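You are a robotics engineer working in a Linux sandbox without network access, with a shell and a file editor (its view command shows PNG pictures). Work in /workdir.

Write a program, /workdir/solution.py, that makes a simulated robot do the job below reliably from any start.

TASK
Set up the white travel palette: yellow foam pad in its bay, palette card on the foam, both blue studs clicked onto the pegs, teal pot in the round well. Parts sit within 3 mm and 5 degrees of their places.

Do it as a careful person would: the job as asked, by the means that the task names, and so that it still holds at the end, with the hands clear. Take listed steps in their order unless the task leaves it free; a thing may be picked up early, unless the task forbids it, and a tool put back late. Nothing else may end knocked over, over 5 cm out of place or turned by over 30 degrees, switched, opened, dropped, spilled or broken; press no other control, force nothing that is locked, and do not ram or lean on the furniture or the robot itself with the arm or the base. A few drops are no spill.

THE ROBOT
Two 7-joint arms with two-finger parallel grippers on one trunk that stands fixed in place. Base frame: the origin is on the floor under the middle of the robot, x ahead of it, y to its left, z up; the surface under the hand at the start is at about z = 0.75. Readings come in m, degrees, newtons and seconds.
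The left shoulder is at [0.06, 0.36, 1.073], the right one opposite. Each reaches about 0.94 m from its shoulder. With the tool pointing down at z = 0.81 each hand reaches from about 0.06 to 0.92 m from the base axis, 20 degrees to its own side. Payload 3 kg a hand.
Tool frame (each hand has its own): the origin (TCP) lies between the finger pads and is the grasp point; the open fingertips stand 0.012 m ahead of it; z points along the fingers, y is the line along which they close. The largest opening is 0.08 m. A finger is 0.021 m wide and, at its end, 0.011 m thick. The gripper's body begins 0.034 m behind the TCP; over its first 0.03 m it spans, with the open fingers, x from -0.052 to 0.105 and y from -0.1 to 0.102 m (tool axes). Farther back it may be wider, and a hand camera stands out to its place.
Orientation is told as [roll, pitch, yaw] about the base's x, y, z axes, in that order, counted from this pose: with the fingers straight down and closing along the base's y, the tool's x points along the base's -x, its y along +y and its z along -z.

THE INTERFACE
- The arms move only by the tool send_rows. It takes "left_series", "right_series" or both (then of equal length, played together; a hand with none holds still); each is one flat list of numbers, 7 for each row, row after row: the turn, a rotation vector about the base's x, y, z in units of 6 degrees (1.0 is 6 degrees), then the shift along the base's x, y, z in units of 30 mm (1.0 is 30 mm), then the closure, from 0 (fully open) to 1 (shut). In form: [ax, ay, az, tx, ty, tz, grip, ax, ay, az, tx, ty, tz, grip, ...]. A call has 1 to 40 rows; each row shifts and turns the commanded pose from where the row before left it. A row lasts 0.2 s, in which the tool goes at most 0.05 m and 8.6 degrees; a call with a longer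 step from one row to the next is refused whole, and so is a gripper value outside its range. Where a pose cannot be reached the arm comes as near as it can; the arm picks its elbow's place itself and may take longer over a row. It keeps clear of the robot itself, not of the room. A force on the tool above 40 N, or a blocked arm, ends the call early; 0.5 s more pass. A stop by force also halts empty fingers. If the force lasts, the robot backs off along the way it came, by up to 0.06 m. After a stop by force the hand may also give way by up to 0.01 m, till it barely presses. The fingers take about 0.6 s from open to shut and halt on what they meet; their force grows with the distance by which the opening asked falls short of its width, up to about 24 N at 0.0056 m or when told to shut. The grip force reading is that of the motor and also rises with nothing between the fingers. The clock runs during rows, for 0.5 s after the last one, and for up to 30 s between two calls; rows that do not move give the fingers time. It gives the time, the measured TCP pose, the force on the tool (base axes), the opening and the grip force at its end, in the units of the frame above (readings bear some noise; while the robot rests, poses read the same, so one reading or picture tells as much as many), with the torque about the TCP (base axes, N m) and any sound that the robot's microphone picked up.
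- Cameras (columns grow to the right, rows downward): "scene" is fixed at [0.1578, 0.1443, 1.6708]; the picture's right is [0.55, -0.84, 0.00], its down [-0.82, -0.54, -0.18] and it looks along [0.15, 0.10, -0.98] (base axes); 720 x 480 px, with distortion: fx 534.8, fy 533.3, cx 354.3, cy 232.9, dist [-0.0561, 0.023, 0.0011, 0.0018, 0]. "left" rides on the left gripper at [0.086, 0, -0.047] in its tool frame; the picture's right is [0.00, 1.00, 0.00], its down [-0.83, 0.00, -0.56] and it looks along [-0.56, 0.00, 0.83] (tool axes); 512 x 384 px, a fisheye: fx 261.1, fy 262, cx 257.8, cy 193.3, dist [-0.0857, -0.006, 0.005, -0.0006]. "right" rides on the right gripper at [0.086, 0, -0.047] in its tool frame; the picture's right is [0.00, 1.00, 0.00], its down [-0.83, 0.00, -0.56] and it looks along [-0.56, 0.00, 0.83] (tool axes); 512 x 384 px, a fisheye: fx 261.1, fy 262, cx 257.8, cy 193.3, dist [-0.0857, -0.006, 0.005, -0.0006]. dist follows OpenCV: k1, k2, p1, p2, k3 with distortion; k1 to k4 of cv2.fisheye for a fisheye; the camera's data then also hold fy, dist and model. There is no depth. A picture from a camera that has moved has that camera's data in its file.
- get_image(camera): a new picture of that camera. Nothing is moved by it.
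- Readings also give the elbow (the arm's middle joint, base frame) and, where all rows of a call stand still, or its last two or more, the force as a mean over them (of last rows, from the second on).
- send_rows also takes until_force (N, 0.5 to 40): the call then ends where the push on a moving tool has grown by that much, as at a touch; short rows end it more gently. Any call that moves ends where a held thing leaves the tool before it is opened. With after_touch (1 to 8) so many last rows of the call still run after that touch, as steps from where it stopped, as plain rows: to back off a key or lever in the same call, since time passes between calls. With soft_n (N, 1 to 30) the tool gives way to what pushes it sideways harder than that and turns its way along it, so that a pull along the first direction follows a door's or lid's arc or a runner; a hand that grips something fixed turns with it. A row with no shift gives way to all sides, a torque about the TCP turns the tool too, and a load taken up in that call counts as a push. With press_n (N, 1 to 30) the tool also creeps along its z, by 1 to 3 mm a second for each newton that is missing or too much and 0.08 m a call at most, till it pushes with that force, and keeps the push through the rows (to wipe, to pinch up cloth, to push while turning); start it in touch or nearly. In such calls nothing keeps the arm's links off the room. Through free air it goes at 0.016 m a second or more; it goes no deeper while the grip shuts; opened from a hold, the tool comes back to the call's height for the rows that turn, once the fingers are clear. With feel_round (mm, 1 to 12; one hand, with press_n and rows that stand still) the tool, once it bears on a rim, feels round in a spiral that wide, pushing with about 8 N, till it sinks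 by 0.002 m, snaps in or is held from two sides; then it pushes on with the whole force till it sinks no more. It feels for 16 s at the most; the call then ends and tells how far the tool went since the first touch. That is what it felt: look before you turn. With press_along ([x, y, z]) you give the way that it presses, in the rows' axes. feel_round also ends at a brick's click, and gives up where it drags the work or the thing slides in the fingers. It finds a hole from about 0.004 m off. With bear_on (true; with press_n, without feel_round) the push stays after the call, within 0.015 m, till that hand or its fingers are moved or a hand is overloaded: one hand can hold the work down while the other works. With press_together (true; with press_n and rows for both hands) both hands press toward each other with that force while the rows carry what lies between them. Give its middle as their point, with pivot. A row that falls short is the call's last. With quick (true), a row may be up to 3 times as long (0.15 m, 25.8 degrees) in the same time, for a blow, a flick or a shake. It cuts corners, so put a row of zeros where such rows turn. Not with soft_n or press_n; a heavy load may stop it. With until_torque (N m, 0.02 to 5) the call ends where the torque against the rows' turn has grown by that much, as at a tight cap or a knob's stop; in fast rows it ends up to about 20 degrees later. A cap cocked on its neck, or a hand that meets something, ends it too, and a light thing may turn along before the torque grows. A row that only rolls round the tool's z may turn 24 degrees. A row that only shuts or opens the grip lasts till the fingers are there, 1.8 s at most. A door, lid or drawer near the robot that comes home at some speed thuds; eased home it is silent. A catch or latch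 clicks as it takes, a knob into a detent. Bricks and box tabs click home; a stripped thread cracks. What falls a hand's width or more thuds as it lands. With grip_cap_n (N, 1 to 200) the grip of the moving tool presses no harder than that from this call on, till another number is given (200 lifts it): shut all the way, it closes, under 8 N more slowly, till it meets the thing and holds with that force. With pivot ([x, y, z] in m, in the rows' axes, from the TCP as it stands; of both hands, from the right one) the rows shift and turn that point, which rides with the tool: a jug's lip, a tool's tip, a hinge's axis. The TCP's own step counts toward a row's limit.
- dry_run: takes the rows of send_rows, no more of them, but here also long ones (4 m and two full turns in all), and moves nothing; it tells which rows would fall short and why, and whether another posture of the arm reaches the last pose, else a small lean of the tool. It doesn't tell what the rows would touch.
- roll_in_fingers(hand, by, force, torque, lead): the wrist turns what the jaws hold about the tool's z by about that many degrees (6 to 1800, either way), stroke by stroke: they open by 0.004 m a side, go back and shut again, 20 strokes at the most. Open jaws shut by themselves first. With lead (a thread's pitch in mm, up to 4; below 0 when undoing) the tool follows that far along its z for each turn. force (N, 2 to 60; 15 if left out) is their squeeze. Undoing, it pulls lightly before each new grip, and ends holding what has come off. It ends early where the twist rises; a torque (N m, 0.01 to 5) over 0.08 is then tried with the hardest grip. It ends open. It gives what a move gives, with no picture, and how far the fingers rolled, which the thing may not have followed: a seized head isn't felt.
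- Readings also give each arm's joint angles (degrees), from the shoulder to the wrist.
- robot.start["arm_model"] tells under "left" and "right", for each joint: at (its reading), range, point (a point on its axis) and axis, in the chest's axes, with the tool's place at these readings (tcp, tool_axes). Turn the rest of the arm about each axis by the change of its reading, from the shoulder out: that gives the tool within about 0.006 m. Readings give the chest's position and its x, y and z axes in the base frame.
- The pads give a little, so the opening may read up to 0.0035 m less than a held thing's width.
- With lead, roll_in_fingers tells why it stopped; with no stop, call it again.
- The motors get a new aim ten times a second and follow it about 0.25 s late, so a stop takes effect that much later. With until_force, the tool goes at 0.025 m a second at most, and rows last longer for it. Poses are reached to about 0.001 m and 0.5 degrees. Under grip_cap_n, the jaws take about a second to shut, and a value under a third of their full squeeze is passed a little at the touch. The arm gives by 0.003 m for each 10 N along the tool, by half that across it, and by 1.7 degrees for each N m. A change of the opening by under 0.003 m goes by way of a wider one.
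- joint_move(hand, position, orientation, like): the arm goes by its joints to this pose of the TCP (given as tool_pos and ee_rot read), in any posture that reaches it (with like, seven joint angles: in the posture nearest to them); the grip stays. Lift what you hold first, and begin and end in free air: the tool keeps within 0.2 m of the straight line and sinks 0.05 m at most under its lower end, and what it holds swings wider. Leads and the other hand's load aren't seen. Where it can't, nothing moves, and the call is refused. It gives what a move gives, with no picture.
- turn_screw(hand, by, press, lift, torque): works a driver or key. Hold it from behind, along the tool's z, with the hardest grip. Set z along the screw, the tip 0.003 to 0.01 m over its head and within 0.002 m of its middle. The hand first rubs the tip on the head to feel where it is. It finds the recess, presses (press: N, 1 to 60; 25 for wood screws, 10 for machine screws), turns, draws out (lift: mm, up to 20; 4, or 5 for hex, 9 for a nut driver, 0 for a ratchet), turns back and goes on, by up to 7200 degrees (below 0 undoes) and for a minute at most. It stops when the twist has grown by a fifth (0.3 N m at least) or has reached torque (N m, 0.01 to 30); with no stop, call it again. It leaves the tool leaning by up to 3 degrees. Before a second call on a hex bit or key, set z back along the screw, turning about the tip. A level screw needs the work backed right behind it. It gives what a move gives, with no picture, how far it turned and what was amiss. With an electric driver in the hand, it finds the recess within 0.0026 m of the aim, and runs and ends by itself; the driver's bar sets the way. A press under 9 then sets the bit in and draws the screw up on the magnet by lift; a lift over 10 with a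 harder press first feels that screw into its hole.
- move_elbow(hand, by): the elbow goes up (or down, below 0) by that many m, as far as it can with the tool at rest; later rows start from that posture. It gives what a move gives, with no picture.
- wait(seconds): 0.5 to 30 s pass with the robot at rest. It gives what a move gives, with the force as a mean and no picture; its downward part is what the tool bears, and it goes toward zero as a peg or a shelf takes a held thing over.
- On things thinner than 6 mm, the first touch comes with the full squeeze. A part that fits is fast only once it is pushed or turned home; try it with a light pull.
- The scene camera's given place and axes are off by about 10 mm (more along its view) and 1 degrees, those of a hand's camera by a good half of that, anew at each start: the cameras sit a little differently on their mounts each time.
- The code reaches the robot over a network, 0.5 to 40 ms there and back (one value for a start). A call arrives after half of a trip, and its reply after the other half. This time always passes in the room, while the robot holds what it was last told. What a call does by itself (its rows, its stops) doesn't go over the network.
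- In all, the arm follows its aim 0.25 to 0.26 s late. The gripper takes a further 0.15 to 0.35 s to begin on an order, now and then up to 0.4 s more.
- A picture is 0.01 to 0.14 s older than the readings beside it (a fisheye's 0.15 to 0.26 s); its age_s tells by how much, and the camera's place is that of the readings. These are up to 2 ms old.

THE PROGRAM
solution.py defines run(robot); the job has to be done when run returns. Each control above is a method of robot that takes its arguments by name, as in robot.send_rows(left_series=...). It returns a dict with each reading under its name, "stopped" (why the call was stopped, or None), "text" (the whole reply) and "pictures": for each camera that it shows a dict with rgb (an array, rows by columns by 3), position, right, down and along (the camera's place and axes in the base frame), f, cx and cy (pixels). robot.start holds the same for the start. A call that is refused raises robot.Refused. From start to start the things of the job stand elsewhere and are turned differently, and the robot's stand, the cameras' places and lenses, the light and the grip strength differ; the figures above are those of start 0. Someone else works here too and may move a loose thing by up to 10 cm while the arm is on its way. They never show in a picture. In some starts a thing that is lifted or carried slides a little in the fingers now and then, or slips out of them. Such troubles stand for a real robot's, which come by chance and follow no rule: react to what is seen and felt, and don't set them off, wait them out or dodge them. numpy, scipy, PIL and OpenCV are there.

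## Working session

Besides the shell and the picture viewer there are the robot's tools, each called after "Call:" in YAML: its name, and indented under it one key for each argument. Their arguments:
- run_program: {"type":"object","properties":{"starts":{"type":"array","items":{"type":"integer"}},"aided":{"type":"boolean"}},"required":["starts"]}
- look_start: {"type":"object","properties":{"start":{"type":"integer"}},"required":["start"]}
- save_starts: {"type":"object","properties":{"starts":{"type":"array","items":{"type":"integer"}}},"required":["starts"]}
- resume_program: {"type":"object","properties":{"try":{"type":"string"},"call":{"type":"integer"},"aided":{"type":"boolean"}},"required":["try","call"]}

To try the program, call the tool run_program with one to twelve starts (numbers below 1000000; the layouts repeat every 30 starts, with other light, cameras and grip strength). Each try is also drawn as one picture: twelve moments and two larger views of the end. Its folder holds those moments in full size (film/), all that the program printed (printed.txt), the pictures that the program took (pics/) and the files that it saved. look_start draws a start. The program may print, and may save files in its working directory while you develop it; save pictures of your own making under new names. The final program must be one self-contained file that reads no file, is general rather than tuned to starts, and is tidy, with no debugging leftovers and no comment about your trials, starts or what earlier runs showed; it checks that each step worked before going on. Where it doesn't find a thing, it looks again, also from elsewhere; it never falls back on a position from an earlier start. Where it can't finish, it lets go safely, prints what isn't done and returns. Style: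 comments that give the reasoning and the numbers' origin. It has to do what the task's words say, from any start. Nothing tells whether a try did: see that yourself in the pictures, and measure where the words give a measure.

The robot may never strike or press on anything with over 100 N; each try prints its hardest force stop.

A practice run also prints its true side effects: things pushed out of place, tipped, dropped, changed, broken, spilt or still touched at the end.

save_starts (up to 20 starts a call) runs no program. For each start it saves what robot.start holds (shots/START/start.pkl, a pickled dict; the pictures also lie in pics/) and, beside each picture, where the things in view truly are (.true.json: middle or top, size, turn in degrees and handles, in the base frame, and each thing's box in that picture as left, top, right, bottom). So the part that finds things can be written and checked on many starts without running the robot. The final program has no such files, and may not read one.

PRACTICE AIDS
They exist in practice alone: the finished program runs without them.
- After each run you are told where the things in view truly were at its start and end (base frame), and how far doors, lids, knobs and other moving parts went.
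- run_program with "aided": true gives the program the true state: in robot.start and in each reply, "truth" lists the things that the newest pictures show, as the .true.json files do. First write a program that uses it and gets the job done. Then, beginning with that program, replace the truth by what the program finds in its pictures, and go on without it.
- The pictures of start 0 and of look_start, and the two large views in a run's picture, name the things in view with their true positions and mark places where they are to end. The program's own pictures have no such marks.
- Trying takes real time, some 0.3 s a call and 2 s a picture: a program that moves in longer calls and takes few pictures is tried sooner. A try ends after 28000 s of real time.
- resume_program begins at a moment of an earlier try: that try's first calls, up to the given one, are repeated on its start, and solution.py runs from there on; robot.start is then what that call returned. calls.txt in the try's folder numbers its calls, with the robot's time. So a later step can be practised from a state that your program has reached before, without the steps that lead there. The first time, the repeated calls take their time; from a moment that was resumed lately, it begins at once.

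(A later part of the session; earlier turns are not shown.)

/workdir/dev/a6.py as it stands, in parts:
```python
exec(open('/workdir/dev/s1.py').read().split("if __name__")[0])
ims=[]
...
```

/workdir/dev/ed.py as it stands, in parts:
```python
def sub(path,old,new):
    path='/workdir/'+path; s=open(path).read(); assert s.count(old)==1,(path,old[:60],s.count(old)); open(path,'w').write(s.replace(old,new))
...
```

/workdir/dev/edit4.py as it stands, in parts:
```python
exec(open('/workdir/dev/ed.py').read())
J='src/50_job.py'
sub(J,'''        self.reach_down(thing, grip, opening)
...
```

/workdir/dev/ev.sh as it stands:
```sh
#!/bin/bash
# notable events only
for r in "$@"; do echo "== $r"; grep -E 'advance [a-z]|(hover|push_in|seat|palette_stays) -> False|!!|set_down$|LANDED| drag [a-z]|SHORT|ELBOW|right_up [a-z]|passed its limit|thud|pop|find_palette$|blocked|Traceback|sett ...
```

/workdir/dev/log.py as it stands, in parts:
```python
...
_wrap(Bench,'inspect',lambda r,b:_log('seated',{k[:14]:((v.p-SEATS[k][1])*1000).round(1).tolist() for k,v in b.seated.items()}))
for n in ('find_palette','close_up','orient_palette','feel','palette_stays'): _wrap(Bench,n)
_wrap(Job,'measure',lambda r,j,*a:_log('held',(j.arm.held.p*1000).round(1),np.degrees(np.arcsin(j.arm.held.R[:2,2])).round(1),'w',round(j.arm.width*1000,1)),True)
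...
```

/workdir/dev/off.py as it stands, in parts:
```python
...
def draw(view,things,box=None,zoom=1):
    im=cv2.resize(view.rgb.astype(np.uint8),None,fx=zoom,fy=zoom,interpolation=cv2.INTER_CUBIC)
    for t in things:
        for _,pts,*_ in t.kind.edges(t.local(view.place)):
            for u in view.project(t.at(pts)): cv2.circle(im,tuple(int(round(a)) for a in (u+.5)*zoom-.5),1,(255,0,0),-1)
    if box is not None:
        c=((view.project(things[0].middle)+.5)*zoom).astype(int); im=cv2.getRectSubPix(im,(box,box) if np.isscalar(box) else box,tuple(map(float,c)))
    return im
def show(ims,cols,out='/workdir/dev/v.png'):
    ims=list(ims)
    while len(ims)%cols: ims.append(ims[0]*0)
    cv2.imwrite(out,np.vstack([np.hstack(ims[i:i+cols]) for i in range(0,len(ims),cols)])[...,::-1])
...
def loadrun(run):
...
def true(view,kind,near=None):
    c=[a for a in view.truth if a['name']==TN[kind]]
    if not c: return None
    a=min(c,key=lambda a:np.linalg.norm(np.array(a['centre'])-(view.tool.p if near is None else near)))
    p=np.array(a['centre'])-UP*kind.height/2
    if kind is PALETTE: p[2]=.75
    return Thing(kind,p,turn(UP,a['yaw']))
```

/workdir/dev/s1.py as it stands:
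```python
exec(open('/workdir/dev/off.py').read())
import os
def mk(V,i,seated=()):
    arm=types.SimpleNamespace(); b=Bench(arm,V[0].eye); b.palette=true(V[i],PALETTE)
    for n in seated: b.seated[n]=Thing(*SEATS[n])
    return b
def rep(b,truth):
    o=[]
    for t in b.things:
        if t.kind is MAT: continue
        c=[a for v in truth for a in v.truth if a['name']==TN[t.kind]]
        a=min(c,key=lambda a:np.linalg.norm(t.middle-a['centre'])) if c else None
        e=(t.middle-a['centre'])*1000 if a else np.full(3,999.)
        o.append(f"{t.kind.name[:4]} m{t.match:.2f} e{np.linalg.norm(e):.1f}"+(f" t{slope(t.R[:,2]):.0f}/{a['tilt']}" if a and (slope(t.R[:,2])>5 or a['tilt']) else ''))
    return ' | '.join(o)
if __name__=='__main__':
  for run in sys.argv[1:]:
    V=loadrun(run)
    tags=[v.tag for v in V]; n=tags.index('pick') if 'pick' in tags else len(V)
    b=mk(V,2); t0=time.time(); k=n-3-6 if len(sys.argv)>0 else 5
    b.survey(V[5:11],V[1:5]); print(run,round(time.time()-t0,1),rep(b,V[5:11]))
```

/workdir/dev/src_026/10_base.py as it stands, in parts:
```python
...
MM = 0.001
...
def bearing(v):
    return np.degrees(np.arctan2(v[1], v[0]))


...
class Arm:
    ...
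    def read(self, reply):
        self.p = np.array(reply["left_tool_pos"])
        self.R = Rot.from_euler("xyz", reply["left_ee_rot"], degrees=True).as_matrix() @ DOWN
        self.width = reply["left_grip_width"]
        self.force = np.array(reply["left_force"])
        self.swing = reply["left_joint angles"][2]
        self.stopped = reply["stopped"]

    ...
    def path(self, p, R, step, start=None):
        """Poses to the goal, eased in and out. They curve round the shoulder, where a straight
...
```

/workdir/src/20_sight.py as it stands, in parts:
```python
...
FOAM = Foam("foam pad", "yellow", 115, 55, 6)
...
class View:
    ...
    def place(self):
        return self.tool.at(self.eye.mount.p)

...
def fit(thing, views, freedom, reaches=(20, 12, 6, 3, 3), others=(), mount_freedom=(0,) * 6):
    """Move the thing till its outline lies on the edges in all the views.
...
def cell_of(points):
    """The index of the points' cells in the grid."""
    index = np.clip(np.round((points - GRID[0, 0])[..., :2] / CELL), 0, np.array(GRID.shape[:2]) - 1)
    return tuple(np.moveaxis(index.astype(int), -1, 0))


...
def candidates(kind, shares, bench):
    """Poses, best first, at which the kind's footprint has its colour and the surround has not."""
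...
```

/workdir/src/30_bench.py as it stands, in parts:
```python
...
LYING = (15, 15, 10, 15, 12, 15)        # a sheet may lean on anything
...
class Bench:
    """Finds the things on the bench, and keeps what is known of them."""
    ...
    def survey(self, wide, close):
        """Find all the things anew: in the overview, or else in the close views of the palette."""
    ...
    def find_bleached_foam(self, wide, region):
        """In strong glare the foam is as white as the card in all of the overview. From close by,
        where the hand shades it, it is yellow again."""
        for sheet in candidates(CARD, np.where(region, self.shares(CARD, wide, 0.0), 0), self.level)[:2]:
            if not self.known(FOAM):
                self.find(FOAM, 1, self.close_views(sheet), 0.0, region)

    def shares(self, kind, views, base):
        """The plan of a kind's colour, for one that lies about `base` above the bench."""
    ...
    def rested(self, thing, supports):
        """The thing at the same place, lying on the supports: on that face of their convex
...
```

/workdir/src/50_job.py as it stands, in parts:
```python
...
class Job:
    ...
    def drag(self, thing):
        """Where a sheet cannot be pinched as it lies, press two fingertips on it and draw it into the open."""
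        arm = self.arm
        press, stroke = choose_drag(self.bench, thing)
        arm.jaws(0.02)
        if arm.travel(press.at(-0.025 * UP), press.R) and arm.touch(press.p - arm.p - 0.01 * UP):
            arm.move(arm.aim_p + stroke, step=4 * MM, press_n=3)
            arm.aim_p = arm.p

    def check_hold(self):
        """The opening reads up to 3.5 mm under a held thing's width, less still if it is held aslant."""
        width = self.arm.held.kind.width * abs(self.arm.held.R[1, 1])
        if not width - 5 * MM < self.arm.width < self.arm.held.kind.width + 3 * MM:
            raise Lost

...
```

```bash
cd /workdir && cat > dev/a7.py <<'E'
# offline regression of the first survey in every saved run
exec(open('/workdir/dev/s1.py').read().split("if __name__")[0])
import os
seen=set()
def stub(self,wide,region): print('   [bleached fallback]',end='')
Bench.find_bleached_foam=stub
for run in sys.argv[1:]:
    run=os.path.basename(run)
    V=loadrun(run)
    hi=[i for i,v in enumerate(V) if v.tag=='views' and v.place[2]>.98]
    st=[i for i in hi if all(i+k in hi for k in range(6)) and i>=4 and V[i-1].place[2]<.98]
    if not st: continue
    k=st[1] if run=='026_start160' else st[0]
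    wide=V[k:k+6]; b=mk(V,k-2); b.survey(wide,V[k-4:k])
    print(run,rep(b,wide),flush=True)
E
(python3 dev/a7.py runs/016* runs/019_start{103,106,115,116,90,91,92,93,97} > /tmp/a.txt 2>&1 & python3 dev/a7.py runs/026* runs/015* > /tmp/b.txt 2>&1; wait); cat /tmp/a.txt /tmp/b.txt | sed 's/stud/s/g; s/pad /r /' | cut -c1-190
```

```text
016_start60 foam m0.78 e5.1 t16/18 | card m1.00 e0.6 | s m0.90 e0.7 | s m0.87 e0.7 | pot m0.76 e1.3 t7/6 | r  m0.84 e0.3 | lid m0.64 e1.8
016_start61 foam m0.95 e1.1 t16/16 | card m0.99 e0.4 t18/17 | s m0.92 e0.5 | s m0.89 e0.5 | pot m0.74 e0.9 | r  m0.92 e0.6 | lid m0.67 e1.5
016_start62 foam m0.99 e0.7 | card m0.99 e0.6 | s m0.86 e0.9 | s m0.74 e1.4 t10/0 | pot m0.82 e2.8 t10/0 | r  m0.89 e0.6 | lid m0.64 e0.9
016_start63 foam m0.83 e0.6 t6/7 | card m0.99 e0.5 t7/7 | s m0.91 e1.0 | s m0.91 e0.6 | pot m0.79 e1.4 t6/0 | r  m0.90 e0.4 | lid m0.66 e2.1
016_start65 foam m1.00 e1.0 | card m1.00 e0.6 t7/7 | s m0.93 e1.3 | s m0.88 e1.2 | pot m0.78 e2.4 t12/0 | r  m0.92 e0.4 | lid m0.61 e1.3
016_start68 foam m1.00 e0.4 t15/16 | card m1.00 e0.8 | s m0.92 e0.4 | s m0.85 e1.5 | pot m0.85 e2.5 t9/0 | r  m0.91 e0.2 | lid m0.66 e1.1
019_start103 foam m1.00 e2.0 t15/17 | card m1.00 e1.0 t19/20 | s m0.90 e0.4 | s m0.68 e0.9 | pot m0.80 e1.0 | r  m0.76 e0.5 | lid m0.56 e2.0
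019_start106 foam m0.99 e1.0 t18/18 | card m1.00 e0.3 t13/13 | s m0.88 e0.6 t6/0 | s m0.86 e0.6 | pot m0.72 e1.3 | r  m0.91 e0.9 | lid m0.59 e1.1
019_start115 foam m1.00 e1.1 t2/1 | card m1.00 e0.5 t8/9 | s m0.89 e0.5 | pot m0.72 e1.4 t8/0 | r  m0.90 e0.7 | lid m0.58 e1.4
019_start116 foam m0.98 e2.0 t27/29 | card m0.91 e0.8 t8/8 | s m0.90 e0.6 | s m0.89 e1.0 | pot m0.88 e1.8 t9/0 | r  m0.70 e0.2 | lid m0.65 e1.7
019_start90 foam m0.83 e3.6 t18/18 | card m1.00 e0.8 | s m0.92 e0.4 | s m0.86 e0.3 | pot m0.76 e0.7 t7/6 | r  m0.82 e0.6 | lid m0.61 e0.9
019_start91 foam m0.99 e1.3 t15/16 | card m0.98 e0.6 t18/17 | s m0.93 e1.0 t5/0 | s m0.89 e1.4 t6/0 | pot m0.68 e1.7 | r  m0.90 e0.4 | lid m0.61 e1.9
019_start92 foam m0.96 e0.5 | card m0.99 e0.5 | s m0.93 e0.9 | s m0.79 e1.3 t11/0 | pot m0.85 e1.6 t9/0 | r  m0.69 e0.6 | lid m0.64 e1.0
019_start93 foam m0.82 e1.0 t7/7 | card m0.99 e1.0 t7/7 | s m0.96 e1.7 t9/0 | s m0.87 e0.7 | pot m0.83 e1.6 t8/0 | r  m0.90 e0.7 | lid m0.66 e1.4
019_start97 foam m0.97 e1.5 t1/1 | card m1.00 e1.2 t14/15 | s m0.93 e1.0 | s m0.88 e2.3 | pot m0.73 e1.0 | r  m0.87 e1.4 | lid m0.61 e2.4
   [bleached fallback]026_start149 s m0.71 e7.7 | pot m0.42 e5.7 t10/0 | lid m0.42 e4.7
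026_start150 foam m0.80 e2.0 t18/18 | card m1.00 e0.6 | s m0.89 e0.5 | s m0.85 e0.7 | pot m0.72 e0.9 t6/6 | r  m0.80 e0.9 | lid m0.62 e0.8
026_start154 foam m0.98 e0.8 t7/7 | card m1.00 e0.8 | s m0.88 e1.5 t8/0 | s m0.85 e1.0 | pot m0.73 e1.2 t7/0 | r  m0.90 e1.1 | lid m0.61 e0.9
026_start155 foam m1.00 e0.5 | card m0.98 e0.2 t7/7 | s m0.87 e1.0 | s m0.83 e1.2 | pot m0.76 e1.9 t11/0 | r  m0.88 e0.5 | lid m0.64 e1.3
026_start156 foam m0.89 e2.0 | card m1.00 e0.1 | s m0.89 e0.4 | s m0.88 e1.0 | pot m0.84 e2.8 t10/0 | r  m0.87 e0.3 | lid m0.60 e2.0
026_start158 foam m1.00 e0.6 t16/16 | card m0.95 e0.9 | s m0.91 e0.8 | s m0.92 e0.7 | pot m0.81 e2.3 t12/0 | r  m0.77 e0.2 | lid m0.67 e1.2
026_start159 foam m1.00 e0.3 t0/1 | card m1.00 e0.8 t1/1 | s m0.93 e1.0 | s m0.90 e0.7 | pot m0.73 e1.3 t5/0 | r  m0.88 e0.6 | lid m0.61 e0.9
   [bleached fallback]026_start160 card m0.98 e109.6 t11/8 | s m0.94 e0.8 | s m0.86 e1.3 t5/0 | pot m0.75 e1.3 | r  m0.82 e0.3 | lid m0.66 e3.8
026_start161 foam m0.99 e0.9 t14/13 | card m0.99 e1.1 t11/11 | s m0.95 e0.8 | s m0.92 e0.8 | pot m0.78 e0.3 | r  m0.75 e1.0 | lid m0.71 e1.4
026_start162 foam m0.97 e0.8 t11/11 | card m0.95 e0.7 t11/11 | s m0.86 e0.9 | s m0.83 e0.6 | pot m0.84 e1.7 t7/0 | r  m0.64 e0.2 | lid m0.64 e1.2
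026_start164 foam m1.00 e1.2 t8/8 | card m1.00 e0.6 t7/8 | s m0.95 e0.9 | s m0.93 e0.5 | pot m0.70 e1.7 | r  m0.90 e0.8 | lid m0.63 e1.0
026_start165 foam m0.91 e0.9 | s m0.94 e0.7 | s m0.92 e0.6 | pot m0.77 e1.0 t6/0 | r  m0.85 e0.4 | lid m0.61 e1.2
015_start20 foam m1.00 e0.8 | card m1.00 e1.0 | s m0.93 e0.3 | s m0.91 e0.5 | pot m0.83 e2.7 t11/0 | r  m0.78 e0.4 | lid m0.66 e1.4
015_start36 foam m0.91 e1.3 | card m1.00 e0.3 | s m0.97 e3.0 | s m0.84 e1.4 t6/0 | pot m0.85 e2.0 t8/0 | r  m0.92 e0.4 | lid m0.64 e1.7
015_start39 foam m0.99 e0.6 t1/1 | card m0.99 e0.6 t1/1 | s m0.92 e0.4 | s m0.84 e0.5 | pot m0.70 e0.7 | r  m0.86 e0.4 | lid m0.60 e0.8
015_start44 foam m1.00 e0.6 t8/8 | card m1.00 e0.2 t7/8 | s m0.93 e0.8 | s m0.88 e0.9 t6/0 | pot m0.71 e0.7 | r  m0.91 e0.8 | lid m0.63 e1.6
```

```bash
cd /workdir && cat > /tmp/t.py <<'E'
exec(open('/workdir/dev/s1.py').read().split("if __name__")[0])
V=loadrun('026_start160'); wide=V[16:22]; b=mk(V,14)
sh=b.shares(FOAM,wide,0.)
t=true(wide[3],FOAM); print(t.p)
for c in candidates(FOAM,sh,b.level):
    g=b.rested(c,[b.palette]); g.p[2]=.755
    f=fit(g,wide,LYING); print(c.p,round(c.match,2),bearing(c.R[:,0]),'->',f.p,f.match)
    if np.linalg.norm(c.p-t.p)<.05: F=f
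i,j=cell_of(t.p)
im=cv2.resize(np.uint8(np.nan_to_num(sh)[i-40:i+40,j-40:j+40]*255),(300,300))
show([np.repeat(im[...,None],3,2)]+[draw(v,[F],300,3) for v in wide],4)
E
python3 /tmp/t.py
```

```text
[0.83 0.33 0.76]
[0.81 0.33 0.75] 0.54 48.6956526875929 -> [0.82 0.33 0.73] 0.39901477832512317
[0.8  0.29 0.75] 0.4 104.34782572408712 -> [0.8  0.29 0.77] 0.5629139072847682
[0.84 0.3  0.75] 0.33 6.9565216295617756 -> [0.84 0.28 0.75] 0.2916666666666667
[0.83 0.36 0.75] 0.29 34.7826085746957 -> [0.84 0.34 0.74] 0.5159574468085106
```

View /workdir/dev/v.png

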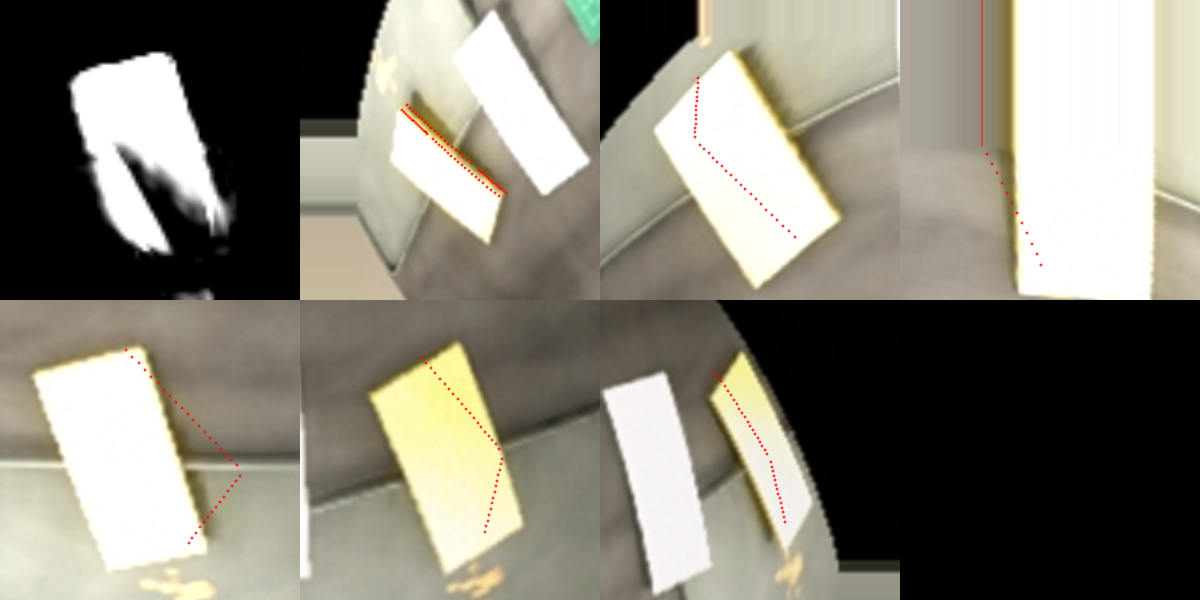

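```bash
cd /workdir && cat > /tmp/p2.py <<'E'
exec(open('/workdir/dev/ed.py').read())
sub('src/50_job.py','''        width = self.arm.held.kind.width * abs(self.arm.held.R[1, 1])
        if not width - 5 * MM < self.arm.width < self.arm.held.kind.width + 3 * MM:
            raise Lost''','''        arm = self.arm
        least = arm.held.kind.width * abs(arm.held.R[1, 1]) - 5 * MM
        if not least < arm.width < arm.held.kind.width + 3 * MM or "left the tool" in str(arm.stopped):
            raise Lost''')
sub('dev/log.py',"for n in ('find_palette',","for n in ('find_bleached_foam','find_palette',")
E
python3 /tmp/p2.py
dev/build.sh dev/log.py && N=150 python3 dev/smoke.py 026_start150 | tail -3
```

```text
pictures 58 robot s 221.19999999999598 real s 47
```

Call:
run_program:
  starts: [160,162,149,167,168,169,170,171,172,173,174,177]
  aided: true

```text
start 160: the program ran to its end; ended at 395 s after 230 calls; force stops 0; side effects: none; picture: runs/027_start160/film.png
truly, at the start (base frame, m): travel palette middle [0.595, 0.191, 0.761], turned -91.0 degrees; yellow foam pad middle [0.826, 0.327, 0.765], turned -164.0 degrees; palette card middle [0.808, 0.219, 0.759], turned 173.0 degrees; teal water pot middle [0.684, 0.133, 0.765], turned 122.0 degrees; blue press stud middle [0.743, 0.119, 0.757], turned -159.0 degrees; blue press stud middle [0.58, 0.462, 0.757], turned -74.0 degrees; pad rest middle [0.65, 0.392, 0.757], turned -90.0 degrees; bottle cap middle [0.845, -0.265, 0.808], turned -82.0 degrees; model crate middle [0.85, -0.085, 0.767], turned -78.0 degrees; light flesh paint bottle middle [0.845, -0.265, 0.784], turned -82.0 degrees; model barrel middle [0.828, -0.012, 0.77], turned -90.0 degrees; round battlement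 middle [0.44, 0.628, 0.749], turned 0.0 degrees; work mat middle [0.895, 0.01, 0.751], turned -90.0 degrees; model pillar middle [0.96, -0.075, 0.779], turned -65.0 degrees; model wall middle [0.925, 0.012, 0.77], turned -66.0 degrees; blue capped turret middle [0.364, 0.69, 0.761], turned 0.0 degrees
truly, at the end (base frame, m): travel palette middle [0.591, 0.124, 0.761], turned -91.0 degrees; yellow foam pad middle [0.592, 0.146, 0.761], turned 89.0 degrees; palette card middle [0.591, 0.145, 0.764], turned 89.0 degrees; teal water pot middle [0.588, 0.045, 0.771], turned 113.0 degrees; blue press stud middle [0.59, 0.082, 0.772], turned -168.0 degrees; blue press stud middle [0.593, 0.21, 0.772], turned -97.0 degrees; pad rest middle [0.65, 0.392, 0.757], turned -90.0 degrees; model barrel middle [0.828, -0.012, 0.77], turned -90.0 degrees; model altar middle [0.865, 0.09, 0.766], turned -118.0 degrees; work mat middle [0.895, 0.01, 0.751], turned -90.0 degrees; model crate middle [0.85, -0.085, 0.767], turned -78.0 degrees; model wall middle [0.925, 0.012, 0.77], turned -66.0 degrees; top desk drawer unit drawer middle [0.698, 0.31, 0.537], slid to 0.0 (shut 0.0, open 0.315); model tower middle [0.955, 0.105, 0.788], turned -90.0 degrees
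truly, parts that move: top desk drawer unit drawer slides from 0 (shut) to 315 (open) mm: 0 at the start, 0 to 0 on the way, 0 at the end; second desk drawer unit drawer slides from 0 (shut) to 315 (open) mm: 0 at the start, 0 to 0 on the way, 0 at the end
pictures 67 robot s 395.2 real s 537

start 162: the program ran to its end; ended at 445 s after 259 calls; force stops 0; side effects: none; picture: runs/027_start162/film.png
truly, at the start (base frame, m): travel palette middle [0.641, 0.167, 0.761], turned 82.0 degrees; yellow foam pad middle [0.819, 0.229, 0.76], turned 85.0 degrees; palette card middle [0.841, 0.285, 0.761], turned -177.0 degrees; teal water pot middle [0.775, 0.049, 0.765], turned 75.0 degrees; blue press stud middle [0.673, 0.305, 0.757], turned 113.0 degrees; blue press stud middle [0.779, 0.134, 0.757], turned 179.0 degrees; model barrel middle [0.878, -0.012, 0.77], turned -90.0 degrees; model crate middle [0.9, -0.085, 0.767], turned -78.0 degrees; bottle cap middle [0.895, -0.265, 0.808], turned -82.0 degrees; round battlement middle [0.49, 0.628, 0.749], turned 0.0 degrees; light flesh paint bottle middle [0.895, -0.265, 0.784], turned -82.0 degrees; blue capped turret middle [0.414, 0.69, 0.761], turned 0.0 degrees; model altar middle [0.915, 0.09, 0.766], turned -118.0 degrees; work mat middle [0.945, 0.01, 0.751], turned -90.0 degrees
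truly, at the end (base frame, m): travel palette middle [0.64, 0.168, 0.761], turned 82.0 degrees; yellow foam pad middle [0.637, 0.146, 0.761], turned 82.0 degrees; palette card middle [0.637, 0.146, 0.764], turned 83.0 degrees; teal water pot middle [0.651, 0.246, 0.771], turned 55.0 degrees; blue press stud middle [0.629, 0.082, 0.772], turned 98.0 degrees; blue press stud middle [0.646, 0.209, 0.772], turned -174.0 degrees; pad rest middle [0.7, 0.392, 0.757], turned -90.0 degrees; model altar middle [0.915, 0.09, 0.766], turned -118.0 degrees; model barrel middle [0.878, -0.012, 0.77], turned -90.0 degrees; top desk drawer unit drawer middle [0.748, 0.31, 0.537], slid to 0.0 (shut 0.0, open 0.315); work mat middle [0.945, 0.01, 0.751], turned -90.0 degrees; model crate middle [0.9, -0.085, 0.767], turned -78.0 degrees; model tower middle [1.005, 0.105, 0.788], turned -90.0 degrees; model wall middle [0.975, 0.012, 0.77], turned -66.0 degrees; palette lid middle [0.952, 0.377, 0.756], turned -90.0 degrees
truly, parts that move: third desk drawer unit drawer slides from 0 (shut) to 315 (open) mm: 0 at the start, 0 to 0 on the way, 0 at the end; top desk drawer unit drawer slides from 0 (shut) to 315 (open) mm: 0 at the start, 0 to 0 on the way, 0 at the end
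pictures 78 robot s 444.5 real s 638

start 149: the program ran to its end; ended at 434 s after 253 calls; force stops 0; side effects: none; picture: runs/027_start149/film.png
truly, at the start (base frame, m): travel palette middle [0.349, 0.303, 0.761], turned 77.0 degrees; yellow foam pad middle [0.397, 0.637, 0.762], turned 167.0 degrees; palette card middle [0.535, 0.43, 0.759], turned 16.0 degrees; teal water pot middle [0.455, 0.296, 0.765], turned -4.0 degrees; blue press stud middle [0.382, 0.442, 0.757], turned -97.0 degrees; pad rest middle [0.4, 0.542, 0.757], turned -90.0 degrees; model crate middle [0.6, 0.065, 0.767], turned -78.0 degrees; model barrel middle [0.578, 0.138, 0.77], turned -90.0 degrees; bottle cap middle [0.595, -0.115, 0.808], turned -82.0 degrees; palette lid middle [0.657, 0.518, 0.756], turned -87.0 degrees; model pillar middle [0.71, 0.075, 0.779], turned -65.0 degrees; model wall middle [0.675, 0.162, 0.77], turned -66.0 degrees; light flesh paint bottle middle [0.595, -0.115, 0.784], turned -82.0 degrees; work mat middle [0.645, 0.16, 0.751], turned -90.0 degrees; model altar middle [0.615, 0.24, 0.766], turned -118.0 degrees; model tower middle [0.705, 0.255, 0.788], turned -90.0 degrees
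truly, at the end (base frame, m): travel palette middle [0.349, 0.303, 0.761], turned 78.0 degrees; yellow foam pad middle [0.345, 0.282, 0.761], turned 78.0 degrees; palette card middle [0.345, 0.281, 0.764], turned -102.0 degrees; teal water pot middle [0.366, 0.38, 0.771], turned -9.0 degrees; blue press stud middle [0.358, 0.344, 0.773], turned -68.0 degrees; blue press stud middle [0.331, 0.219, 0.772], turned -139.0 degrees; pad rest middle [0.4, 0.542, 0.757], turned -90.0 degrees; model altar middle [0.615, 0.24, 0.766], turned -118.0 degrees; model barrel middle [0.578, 0.138, 0.77], turned -90.0 degrees; work mat middle [0.645, 0.16, 0.751], turned -90.0 degrees; palette lid middle [0.657, 0.518, 0.756], turned -87.0 degrees; model tower middle [0.705, 0.255, 0.788], turned -90.0 degrees; model wall middle [0.675, 0.162, 0.77], turned -66.0 degrees; model crate middle [0.6, 0.065, 0.767], turned -78.0 degrees; model pillar middle [0.71, 0.075, 0.779], turned -65.0 degrees
pictures 67 robot s 433.9 real s 626

start 167: the program ran to its end; ended at 426 s after 248 calls; force stops 0; side effects: none; picture: runs/027_start167/film.png
truly, at the start (base frame, m): travel palette middle [0.372, 0.079, 0.761], turned -83.0 degrees; yellow foam pad middle [0.407, 0.289, 0.761], turned 152.0 degrees; palette card middle [0.567, 0.263, 0.762], turned -37.0 degrees; teal water pot middle [0.476, 0.11, 0.765], turned 134.0 degrees; blue press stud middle [0.289, 0.133, 0.757], turned 60.0 degrees; blue press stud middle [0.416, -0.06, 0.757], turned 61.0 degrees; model wall middle [0.675, -0.038, 0.77], turned -66.0 degrees; model pillar middle [0.71, -0.125, 0.779], turned -65.0 degrees; model tower middle [0.705, 0.055, 0.788], turned -90.0 degrees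; pad rest middle [0.406, 0.364, 0.757], turned -100.0 degrees; work mat middle [0.645, -0.04, 0.751], turned -90.0 degrees; model barrel middle [0.578, -0.062, 0.77], turned -90.0 degrees; model crate middle [0.6, -0.135, 0.767], turned -78.0 degrees; model altar middle [0.615, 0.04, 0.766], turned -118.0 degrees; bottle cap middle [0.595, -0.315, 0.808], turned -82.0 degrees; palette lid middle [0.665, 0.281, 0.756], turned -93.0 degrees
truly, at the end (base frame, m): travel palette middle [0.372, 0.08, 0.761], turned -83.0 degrees; yellow foam pad middle [0.368, 0.102, 0.761], turned 97.0 degrees; palette card middle [0.369, 0.101, 0.764], turned -83.0 degrees; teal water pot middle [0.382, 0.001, 0.771], turned 126.0 degrees; blue press stud middle [0.361, 0.165, 0.772], turned 67.0 degrees; blue press stud middle [0.377, 0.038, 0.772], turned 62.0 degrees; model altar middle [0.615, 0.04, 0.766], turned -118.0 degrees; model barrel middle [0.578, -0.062, 0.77], turned -90.0 degrees; pad rest middle [0.406, 0.364, 0.757], turned -100.0 degrees; work mat middle [0.645, -0.04, 0.751], turned -90.0 degrees; model crate middle [0.6, -0.135, 0.767], turned -78.0 degrees; bottle cap middle [0.595, -0.315, 0.808], turned -82.0 degrees; model wall middle [0.675, -0.038, 0.77], turned -66.0 degrees; model tower middle [0.705, 0.055, 0.788], turned -90.0 degrees; light flesh paint bottle middle [0.595, -0.315, 0.784], turned -82.0 degrees; palette lid middle [0.665, 0.281, 0.756], turned -93.0 degrees
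truly, parts that move: second desk drawer unit drawer slides from 0 (shut) to 315 (open) mm: 0 at the start, 0 to 0 on the way, 0 at the end; third desk drawer unit drawer slides from 0 (shut) to 315 (open) mm: 0 at the start, 0 to 0 on the way, 0 at the end; top desk drawer unit drawer slides from 0 (shut) to 315 (open) mm: 0 at the start, 0 to 0 on the way, 0 at the end
pictures 69 robot s 425.8 real s 610

start 168: the program ran to its end; ended at 345 s after 208 calls; force stops 0; side effects: none; picture: runs/027_start168/film.png
truly, at the start (base frame, m): travel palette middle [0.662, 0.054, 0.761], turned 75.0 degrees; yellow foam pad middle [0.804, 0.359, 0.766], turned 57.0 degrees; palette card middle [0.66, 0.365, 0.764], turned -177.0 degrees; teal water pot middle [0.781, 0.01, 0.765], turned -120.0 degrees; blue press stud middle [0.67, 0.205, 0.757], turned 175.0 degrees; blue press stud middle [0.768, 0.158, 0.757], turned -170.0 degrees; pad rest middle [0.698, 0.311, 0.757], turned -118.0 degrees; round battlement middle [0.49, 0.578, 0.749], turned 0.0 degrees
truly, at the end (base frame, m): travel palette middle [0.661, 0.054, 0.761], turned 74.0 degrees; yellow foam pad middle [0.655, 0.033, 0.761], turned 75.0 degrees; palette card middle [0.656, 0.033, 0.764], turned 74.0 degrees; teal water pot middle [0.682, 0.129, 0.771], turned -150.0 degrees; blue press stud middle [0.638, -0.029, 0.772], turned 160.0 degrees; blue press stud middle [0.673, 0.094, 0.772], turned -171.0 degrees; pad rest middle [0.698, 0.311, 0.757], turned -118.0 degrees; model barrel middle [0.878, -0.062, 0.77], turned -90.0 degrees; model altar middle [0.915, 0.04, 0.766], turned -118.0 degrees; work mat middle [0.945, -0.04, 0.751], turned -90.0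 degrees; model tower middle [1.005, 0.055, 0.788], turned -90.0 degrees; palette lid middle [0.943, 0.285, 0.756], turned -97.0 degrees; top desk drawer unit drawer middle [0.748, 0.26, 0.537], slid to 0.0 (shut 0.0, open 0.315); model pillar middle [1.01, -0.125, 0.779], turned -65.0 degrees
truly, parts that move: top desk drawer unit drawer slides from 0 (shut) to 315 (open) mm: 0 at the start, 0 to 0 on the way, 0 at the end; second desk drawer unit drawer slides from 0 (shut) to 315 (open) mm: 0 at the start, 0 to 0 on the way, 0 at the end; third desk drawer unit drawer slides from 0 (shut) to 315 (open) mm: 0 at the start, 0 to 0 on the way, 0 at the end
pictures 58 robot s 344.5 real s 496

start 169: the program ran to its end; ended at 370 s after 209 calls; force stops 0; side effects: none; picture: runs/027_start169/film.png
truly, at the start (base frame, m): travel palette middle [0.448, 0.149, 0.761], turned -87.0 degrees; yellow foam pad middle [0.684, 0.174, 0.763], turned -161.0 degrees; palette card middle [0.581, 0.427, 0.75], turned -54.0 degrees; teal water pot middle [0.584, 0.027, 0.765], turned 147.0 degrees; blue press stud middle [0.577, -0.029, 0.757], turned -119.0 degrees; blue press stud middle [0.532, 0.11, 0.757], turned 122.0 degrees; pad rest middle [0.5, 0.342, 0.757], turned -90.0 degrees; model barrel middle [0.678, -0.062, 0.77], turned -90.0 degrees; round battlement middle [0.29, 0.578, 0.749], turned 0.0 degrees; model altar middle [0.715, 0.04, 0.766], turned -118.0 degrees; model crate middle [0.7, -0.135, 0.767], turned -78.0 degrees; work mat middle [0.745, -0.04, 0.751], turned -90.0 degrees; model wall middle [0.775, -0.038, 0.77], turned -66.0 degrees; model tower middle [0.805, 0.055, 0.788], turned -90.0 degrees; blue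 capped turret middle [0.214, 0.64, 0.761], turned 0.0 degrees; short castle wall middle [0.292, 0.678, 0.761], turned 94.0 degrees
truly, at the end (base frame, m): travel palette middle [0.448, 0.149, 0.761], turned -87.0 degrees; yellow foam pad middle [0.446, 0.171, 0.761], turned 93.0 degrees; palette card middle [0.446, 0.171, 0.764], turned -87.0 degrees; teal water pot middle [0.452, 0.07, 0.771], turned 150.0 degrees; blue press stud middle [0.45, 0.107, 0.772], turned -120.0 degrees; blue press stud middle [0.443, 0.235, 0.772], turned 124.0 degrees; pad rest middle [0.5, 0.342, 0.757], turned -90.0 degrees; model altar middle [0.715, 0.04, 0.766], turned -118.0 degrees; model barrel middle [0.678, -0.062, 0.77], turned -90.0 degrees; top desk drawer unit drawer middle [0.548, 0.26, 0.537], slid to 0.0 (shut 0.0, open 0.315); work mat middle [0.745, -0.04, 0.751], turned -90.0 degrees; palette lid middle [0.782, 0.287, 0.756], turned -79.0 degrees; model tower middle [0.805, 0.055, 0.788], turned -90.0 degrees; model wall middle [0.775, -0.038, 0.77], turned -66.0 degrees; model crate middle [0.7, -0.135, 0.767], turned -78.0 degrees; bottle cap middle [0.695, -0.315, 0.808], turned -82.0 degrees
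truly, parts that move: top desk drawer unit drawer slides from 0 (shut) to 315 (open) mm: 0 at the start, 0 to 0 on the way, 0 at the end
pictures 59 robot s 370.1 real s 519

start 170: the program ran to its end; ended at 436 s after 266 calls; force stops 0; side effects: none; picture: runs/027_start170/film.png
truly, at the start (base frame, m): travel palette middle [0.59, 0.219, 0.761], turned -81.0 degrees; yellow foam pad middle [0.72, 0.288, 0.753], turned 2.0 degrees; palette card middle [0.61, 0.455, 0.764], turned 107.0 degrees; teal water pot middle [0.58, 0.033, 0.765], turned -133.0 degrees; blue press stud middle [0.706, 0.141, 0.757], turned -91.0 degrees; blue press stud middle [0.744, 0.363, 0.757], turned -66.0 degrees; model barrel middle [0.828, -0.012, 0.77], turned -90.0 degrees; round battlement middle [0.44, 0.628, 0.749], turned 0.0 degrees; pad rest middle [0.636, 0.414, 0.757], turned -98.0 degrees; model crate middle [0.85, -0.085, 0.767], turned -78.0 degrees; model altar middle [0.865, 0.09, 0.766], turned -118.0 degrees; blue capped turret middle [0.364, 0.69, 0.761], turned 0.0 degrees; work mat middle [0.895, 0.01, 0.751], turned -90.0 degrees; short castle wall middle [0.442, 0.728, 0.761], turned 94.0 degrees; model wall middle [0.925, 0.012, 0.77], turned -66.0 degrees; bottle cap middle [0.845, -0.265, 0.808], turned -82.0 degrees
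truly, at the end (base frame, m): travel palette middle [0.589, 0.219, 0.761], turned -81.0 degrees; yellow foam pad middle [0.586, 0.241, 0.761], turned -81.0 degrees; palette card middle [0.586, 0.241, 0.764], turned 99.0 degrees; teal water pot middle [0.602, 0.141, 0.771], turned -123.0 degrees; blue press stud middle [0.576, 0.304, 0.772], turned -81.0 degrees; blue press stud middle [0.596, 0.178, 0.772], turned -87.0 degrees; pad rest middle [0.636, 0.414, 0.757], turned -98.0 degrees; model altar middle [0.865, 0.09, 0.766], turned -118.0 degrees; top desk drawer unit drawer middle [0.698, 0.31, 0.537], slid to 0.0 (shut 0.0, open 0.315); model barrel middle [0.828, -0.012, 0.77], turned -90.0 degrees; palette lid middle [0.9, 0.365, 0.756], turned -89.0 degrees; work mat middle [0.895, 0.01, 0.751], turned -90.0 degrees; model tower middle [0.955, 0.105, 0.788], turned -90.0 degrees; model wall middle [0.925, 0.012, 0.77], turned -66.0 degrees; model crate middle [0.85, -0.085, 0.767], turned -78.0 degrees; round battlement middle [0.44, 0.628, 0.749], turned 0.0 degrees
truly, parts that move: top desk drawer unit drawer slides from 0 (shut) to 315 (open) mm: 0 at the start, 0 to 0 on the way, 0 at the end; second desk drawer unit drawer slides from 0 (shut) to 315 (open) mm: 0 at the start, 0 to 0 on the way, 0 at the end
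pictures 70 robot s 436.0 real s 626

start 171: the program ran to its end; ended at 426 s after 255 calls; force stops 0; side effects: none; picture: runs/027_start171/film.png
truly, at the start (base frame, m): travel palette middle [0.655, 0.117, 0.761], turned -95.0 degrees; yellow foam pad middle [0.642, 0.298, 0.766], turned 157.0 degrees; palette card middle [0.795, 0.375, 0.757], turned -176.0 degrees; teal water pot middle [0.745, 0.036, 0.765], turned 53.0 degrees; blue press stud middle [0.776, 0.232, 0.757], turned 81.0 degrees; blue press stud middle [0.749, 0.157, 0.757], turned -151.0 degrees; round battlement middle [0.44, 0.578, 0.749], turned 0.0 degrees; pad rest middle [0.65, 0.342, 0.757], turned -90.0 degrees; blue capped turret middle [0.364, 0.64, 0.761], turned 0.0 degrees; short castle wall middle [0.442, 0.678, 0.761], turned 94.0 degrees; model barrel middle [0.828, -0.062, 0.77], turned -90.0 degrees
truly, at the end (base frame, m): travel palette middle [0.655, 0.118, 0.761], turned -95.0 degrees; yellow foam pad middle [0.657, 0.139, 0.761], turned 85.0 degrees; palette card middle [0.656, 0.139, 0.764], turned 85.0 degrees; teal water pot middle [0.648, 0.039, 0.771], turned 56.0 degrees; blue press stud middle [0.651, 0.076, 0.772], turned 69.0 degrees; blue press stud middle [0.662, 0.203, 0.772], turned -157.0 degrees; pad rest middle [0.65, 0.342, 0.757], turned -90.0 degrees; model altar middle [0.865, 0.04, 0.766], turned -118.0 degrees; model barrel middle [0.828, -0.062, 0.77], turned -90.0 degrees; work mat middle [0.895, -0.04, 0.751], turned -90.0 degrees; model tower middle [0.955, 0.055, 0.788], turned -90.0 degrees; model wall middle [0.925, -0.038, 0.77], turned -66.0 degrees; model crate middle [0.85, -0.135, 0.767],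 turned -78.0 degrees; top desk drawer unit drawer middle [0.698, 0.26, 0.537], slid to 0.0 (shut 0.0, open 0.315); palette lid middle [0.937, 0.295, 0.756], turned -92.0 degrees; model pillar middle [0.96, -0.125, 0.779], turned -65.0 degrees
truly, parts that move: top desk drawer unit drawer slides from 0 (shut) to 315 (open) mm: 0 at the start, 0 to 0 on the way, 0 at the end; second desk drawer unit drawer slides from 0 (shut) to 315 (open) mm: 0 at the start, 0 to 0 on the way, 0 at the end; third desk drawer unit drawer slides from 0 (shut) to 315 (open) mm: 0 at the start, 0 to 0 on the way, 0 at the end
pictures 71 robot s 425.7 real s 568

start 172: the program ran to its end; ended at 836 s after 414 calls; force stops 0; side effects: none; picture: runs/027_start172/film.png
truly, at the start (base frame, m): travel palette middle [0.631, 0.12, 0.761], turned -79.0 degrees; yellow foam pad middle [0.69, 0.315, 0.761], turned -26.0 degrees; palette card middle [0.734, 0.388, 0.762], turned -84.0 degrees; teal water pot middle [0.77, 0.135, 0.765], turned -101.0 degrees; blue press stud middle [0.772, 0.213, 0.757], turned 150.0 degrees; blue press stud middle [0.793, 0.055, 0.757], turned -25.0 degrees; pad rest middle [0.658, 0.399, 0.757], turned -83.0 degrees; round battlement middle [0.49, 0.628, 0.749], turned 0.0 degrees; blue capped turret middle [0.414, 0.69, 0.761], turned 0.0 degrees; short castle wall middle [0.492, 0.728, 0.761], turned 94.0 degrees; gate pier middle [0.418, 0.76, 0.767], turned 7.0 degrees; model barrel middle [0.878, -0.012, 0.77], turned -90.0 degrees; model crate middle [0.9, -0.085, 0.767], turned -78.0 degrees; bottle cap middle [0.895, -0.265, 0.808], turned -82.0 degrees; castle base middle [0.24, 0.695, 0.752], turned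 0.0 degrees; light flesh paint bottle middle [0.895, -0.265, 0.784], turned -82.0 degrees
truly, at the end (base frame, m): travel palette middle [0.631, 0.12, 0.761], turned -79.0 degrees; yellow foam pad middle [0.627, 0.142, 0.761], turned -79.0 degrees; palette card middle [0.628, 0.142, 0.764], turned -79.0 degrees; teal water pot middle [0.646, 0.043, 0.771], turned -98.0 degrees; blue press stud middle [0.615, 0.205, 0.772], turned 146.0 degrees; blue press stud middle [0.639, 0.079, 0.772], turned -48.0 degrees; pad rest middle [0.657, 0.399, 0.757], turned -83.0 degrees; model barrel middle [0.878, -0.012, 0.77], turned -90.0 degrees; model altar middle [0.915, 0.09, 0.766], turned -118.0 degrees; work mat middle [0.945, 0.01, 0.751], turned -90.0 degrees; model crate middle [0.9, -0.085, 0.767], turned -78.0 degrees; model wall middle [0.975, 0.012, 0.77], turned -66.0 degrees; top desk drawer unit drawer middle [0.748, 0.31, 0.537], slid to 0.0 (shut 0.0, open 0.315); model tower middle [1.005, 0.105, 0.788], turned -90.0 degrees; palette lid middle [0.95, 0.365, 0.756], turned -89.0 degrees
truly, parts that move: top desk drawer unit drawer slides from 0 (shut) to 315 (open) mm: 0 at the start, 0 to 0 on the way, 0 at the end; second desk drawer unit drawer slides from 0 (shut) to 315 (open) mm: 0 at the start, 0 to 0 on the way, 0 at the end; third desk drawer unit drawer slides from 0 (shut) to 315 (open) mm: 0 at the start, 0 to 0 on the way, 0 at the end
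pictures 132 robot s 835.6 real s 1095

start 173: the program ran to its end; ended at 407 s after 230 calls; force stops 1, the hardest at 40 N; side effects: none; picture: runs/027_start173/film.png
truly, at the start (base frame, m): travel palette middle [0.481, 0.283, 0.761], turned -92.0 degrees; yellow foam pad middle [0.701, 0.488, 0.763], turned 152.0 degrees; palette card middle [0.692, 0.324, 0.758], turned -74.0 degrees; teal water pot middle [0.496, 0.073, 0.765], turned 161.0 degrees; blue press stud middle [0.627, 0.199, 0.757], turned 83.0 degrees; blue press stud middle [0.516, 0.548, 0.757], turned 169.0 degrees; model barrel middle [0.728, 0.038, 0.77], turned -90.0 degrees; model crate middle [0.75, -0.035, 0.767], turned -78.0 degrees; pad rest middle [0.55, 0.442, 0.757], turned -90.0 degrees; model altar middle [0.765, 0.14, 0.766], turned -118.0 degrees; work mat middle [0.795, 0.06, 0.751], turned -90.0 degrees; model wall middle [0.825, 0.062, 0.77], turned -66.0 degrees; bottle cap middle [0.745, -0.215, 0.808], turned -82.0 degrees; model pillar middle [0.86, -0.025, 0.779], turned -65.0 degrees; model tower middle [0.855, 0.155, 0.788], turned -90.0 degrees; light flesh paint bottle middle [0.745, -0.215, 0.784], turned -82.0 degrees
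truly, at the end (base frame, m): travel palette middle [0.48, 0.284, 0.761], turned -93.0 degrees; yellow foam pad middle [0.482, 0.307, 0.761], turned 87.0 degrees; palette card middle [0.482, 0.306, 0.764], turned -92.0 degrees; teal water pot middle [0.476, 0.206, 0.771], turned 173.0 degrees; blue press stud middle [0.478, 0.242, 0.772], turned 81.0 degrees; blue press stud middle [0.484, 0.37, 0.772], turned 159.0 degrees; pad rest middle [0.55, 0.442, 0.757], turned -90.0 degrees; model altar middle [0.765, 0.14, 0.766], turned -118.0 degrees; top desk drawer unit drawer middle [0.598, 0.36, 0.537], slid to 0.0 (shut 0.0, open 0.315); model barrel middle [0.728, 0.038, 0.77], turned -90.0 degrees; palette lid middle [0.817, 0.418, 0.756], turned -90.0 degrees; work mat middle [0.795, 0.06, 0.751], turned -90.0 degrees; round battlement middle [0.34, 0.678, 0.749], turned 0.0 degrees; model tower middle [0.855, 0.155, 0.788], turned -90.0 degrees; model wall middle [0.825, 0.062, 0.77], turned -66.0 degrees; model crate middle [0.75, -0.035, 0.767], turned -78.0 degrees
truly, parts that move: third desk drawer unit drawer slides from 0 (shut) to 315 (open) mm: 0 at the start, 0 to 0 on the way, 0 at the end; top desk drawer unit drawer slides from 0 (shut) to 315 (open) mm: 0 at the start, 0 to 0 on the way, 0 at the end
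pictures 62 robot s 407.2 real s 533

start 174: the program ran to its end; ended at 359 s after 232 calls; force stops 0; side effects: none; picture: runs/027_start174/film.png
truly, at the start (base frame, m): travel palette middle [0.641, 0.19, 0.761], turned 91.0 degrees; yellow foam pad middle [0.841, 0.311, 0.762], turned -70.0 degrees; palette card middle [0.854, 0.332, 0.761], turned -70.0 degrees; teal water pot middle [0.734, 0.234, 0.765], turned 4.0 degrees; blue press stud middle [0.8, 0.13, 0.757], turned -123.0 degrees; blue press stud middle [0.796, 0.198, 0.757], turned 23.0 degrees; model barrel middle [0.878, -0.012, 0.77], turned -90.0 degrees; model crate middle [0.9, -0.085, 0.767], turned -78.0 degrees; pad rest middle [0.7, 0.392, 0.757], turned -90.0 degrees; bottle cap middle [0.895, -0.265, 0.808], turned -82.0 degrees; light flesh paint bottle middle [0.895, -0.265, 0.784], turned -82.0 degrees; model altar middle [0.915, 0.09, 0.766], turned -118.0 degrees; round battlement middle [0.49, 0.628, 0.749], turned 0.0 degrees; work mat middle [0.945, 0.01, 0.751], turned -90.0 degrees
truly, at the end (base frame, m): travel palette middle [0.64, 0.188, 0.761], turned 91.0 degrees; yellow foam pad middle [0.641, 0.167, 0.761], turned -89.0 degrees; palette card middle [0.64, 0.166, 0.764], turned -89.0 degrees; teal water pot middle [0.639, 0.267, 0.771], turned -2.0 degrees; blue press stud middle [0.639, 0.23, 0.772], turned -122.0 degrees; blue press stud middle [0.642, 0.102, 0.772], turned 24.0 degrees; pad rest middle [0.7, 0.392, 0.757], turned -90.0 degrees; model altar middle [0.915, 0.09, 0.766], turned -118.0 degrees; model barrel middle [0.878, -0.012, 0.77], turned -90.0 degrees; top desk drawer unit drawer middle [0.748, 0.31,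 0.537], slid to 0.0 (shut 0.0, open 0.315); work mat middle [0.945, 0.01, 0.751], turned -90.0 degrees; palette lid middle [0.965, 0.367, 0.756], turned -90.0 degrees; model tower middle [1.005, 0.105, 0.788], turned -90.0 degrees; model crate middle [0.9, -0.085, 0.767], turned -78.0 degrees; model wall middle [0.975, 0.012, 0.77], turned -66.0 degrees
truly, parts that move: top desk drawer unit drawer slides from 0 (shut) to 315 (open) mm: 0 at the start, 0 to 0 on the way, 0 at the end; second desk drawer unit drawer slides from 0 (shut) to 315 (open) mm: 0 at the start, 0 to 0 on the way, 0 at the end
pictures 56 robot s 359.4 real s 483

start 177: the program ran to its end; ended at 373 s after 233 calls; force stops 0; side effects: none; picture: runs/027_start177/film.png
truly, at the start (base frame, m): travel palette middle [0.526, 0.174, 0.761], turned -91.0 degrees; yellow foam pad middle [0.524, 0.442, 0.764], turned 168.0 degrees; palette card middle [0.693, 0.277, 0.758], turned 49.0 degrees; teal water pot middle [0.651, 0.043, 0.765], turned 7.0 degrees; blue press stud middle [0.56, 0.028, 0.757], turned -133.0 degrees; blue press stud middle [0.524, 0.312, 0.757], turned -166.0 degrees; pad rest middle [0.55, 0.392, 0.757], turned -90.0 degrees; model barrel middle [0.728, -0.012, 0.77], turned -90.0 degrees; model crate middle [0.75, -0.085, 0.767], turned -78.0 degrees; model altar middle [0.765, 0.09, 0.766], turned -118.0 degrees; model wall middle [0.825, 0.012, 0.77], turned -66.0 degrees; work mat middle [0.795, 0.01, 0.751], turned -90.0 degrees; bottle cap middle [0.745, -0.265, 0.808], turned -82.0 degrees; model pillar middle [0.86, -0.075, 0.779], turned -65.0 degrees; model tower middle [0.855, 0.105, 0.788], turned -90.0 degrees;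 light flesh paint bottle middle [0.745, -0.265, 0.784], turned -82.0 degrees
truly, at the end (base frame, m): travel palette middle [0.526, 0.174, 0.761], turned -91.0 degrees; yellow foam pad middle [0.526, 0.196, 0.761], turned 88.0 degrees; palette card middle [0.526, 0.195, 0.764], turned 89.0 degrees; teal water pot middle [0.524, 0.094, 0.771], turned -2.0 degrees; blue press stud middle [0.525, 0.132, 0.772], turned -135.0 degrees; blue press stud middle [0.528, 0.26, 0.772], turned -175.0 degrees; pad rest middle [0.55, 0.392, 0.757], turned -90.0 degrees; model altar middle [0.765, 0.09, 0.766], turned -118.0 degrees; model barrel middle [0.728, -0.012, 0.77], turned -90.0 degrees; work mat middle [0.795, 0.01, 0.751], turned -90.0 degrees; top desk drawer unit drawer middle [0.598, 0.31, 0.537], slid to 0.0 (shut 0.0, open 0.315); model tower middle [0.855, 0.105, 0.788], turned -90.0 degrees; model crate middle [0.75, -0.085, 0.767], turned -78.0 degrees; model wall middle [0.825, 0.012, 0.77], turned -66.0 degrees; palette lid middle [0.824, 0.363, 0.756], turned -88.0 degrees; model pillar middle [0.86, -0.075, 0.779], turned -65.0 degrees
truly, parts that move: top desk drawer unit drawer slides from 0 (shut) to 315 (open) mm: 0 at the start, 0 to 0 on the way, 0 at the end
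pictures 57 robot s 373.1 real s 493
```

```bash
cd /workdir && rm -rf dev/src_027 && cp -r src dev/src_027; ls runs/027_start149 | head -20; W=700 dev/ev.sh 027_start{160,162,149,167,168,169,170,171,172,173,174,177}; for r in runs/027*; do echo -n "$(basename $r) snaps $(grep -c snap $r/log.txt) bleach $(grep -c find_bleached $r/log.txt); "; done
```

```text
calls.txt
ck108.pkl
ck151.pkl
ck171.pkl
ck208.pkl
ck30.pkl
ck72.pkl
data.pkl
film
film.png
log.txt
pics
printed.txt
solution.py
== 027_start160
find_palette find_palette ELBOW 61.2 100:foam 174:card 226:outer 292:inner 345:pot 

== 027_start162
find_palette 91:foam 157:card 215:outer 273:inner 325:pot SLIP !carry 386:pot 

== 027_start149
find_palette 76:foam 151:card ELBOW 89.2 209:outer push_in- 274:inner !advance 303:inner * None pop [357.7 344.2 780.5] [1.3 -0.1 -1.1] w 31.8 ELBOW -110.3 374:pot 

== 027_start167
find_palette 59:foam ELBOW 138.3 !pick 114:foam ELBOW 64.2 203:card 259:outer 317:inner ELBOW 60.1 379:pot 

== 027_start168
find_palette 64:foam 129:card 179:outer 238:inner 293:pot 

== 027_start169
find_palette 75:foam 147:card 206:outer ELBOW 65.7 267:inner 318:pot 

== 027_start170
find_palette 58:foam 131:card SLIP !carry 193:card 259:outer 319:inner ELBOW 62.1 382:pot 

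== 027_start171
find_palette 67:foam 143:card !pick 188:card 261:outer 321:inner 375:pot 

== 027_start172
find_palette 59:foam !pick 113:foam 187:card !pick 279:card !pick 394:card !pick ELBOW 63.8 505:card 575:outer 628:inner ready_to_seat- set_down 667:inner 720:pot SLIP !carry 777:pot 

== 027_start173
find_palette * stopped in row 18 (left hand): the force on the tool passe 59:foam 132:card ready_to_seat- set_down 174:card 239:outer 294:inner ELBOW 77.4 356:pot 

== 027_start174
find_palette 56:foam 131:card 194:outer 254:inner 309:pot 

== 027_start177
find_palette 57:foam 134:card 194:outer push_in- 266:inner 319:pot 

027_start149 snaps 2 bleach 0; 027_start160 snaps 2 bleach 0; 027_start162 snaps 2 bleach 1; 027_start167 snaps 2 bleach 0; 027_start168 snaps 2 bleach 0; 027_start169 snaps 2 bleach 1; 027_start170 snaps 1 bleach 0; 027_start171 snaps 2 bleach 0; 027_start172 snaps 2 bleach 0; 027_start173 snaps 2 bleach 0; 027_start174 snaps 2 bleach 0; 027_start177 snaps 2 bleach 0; 
```

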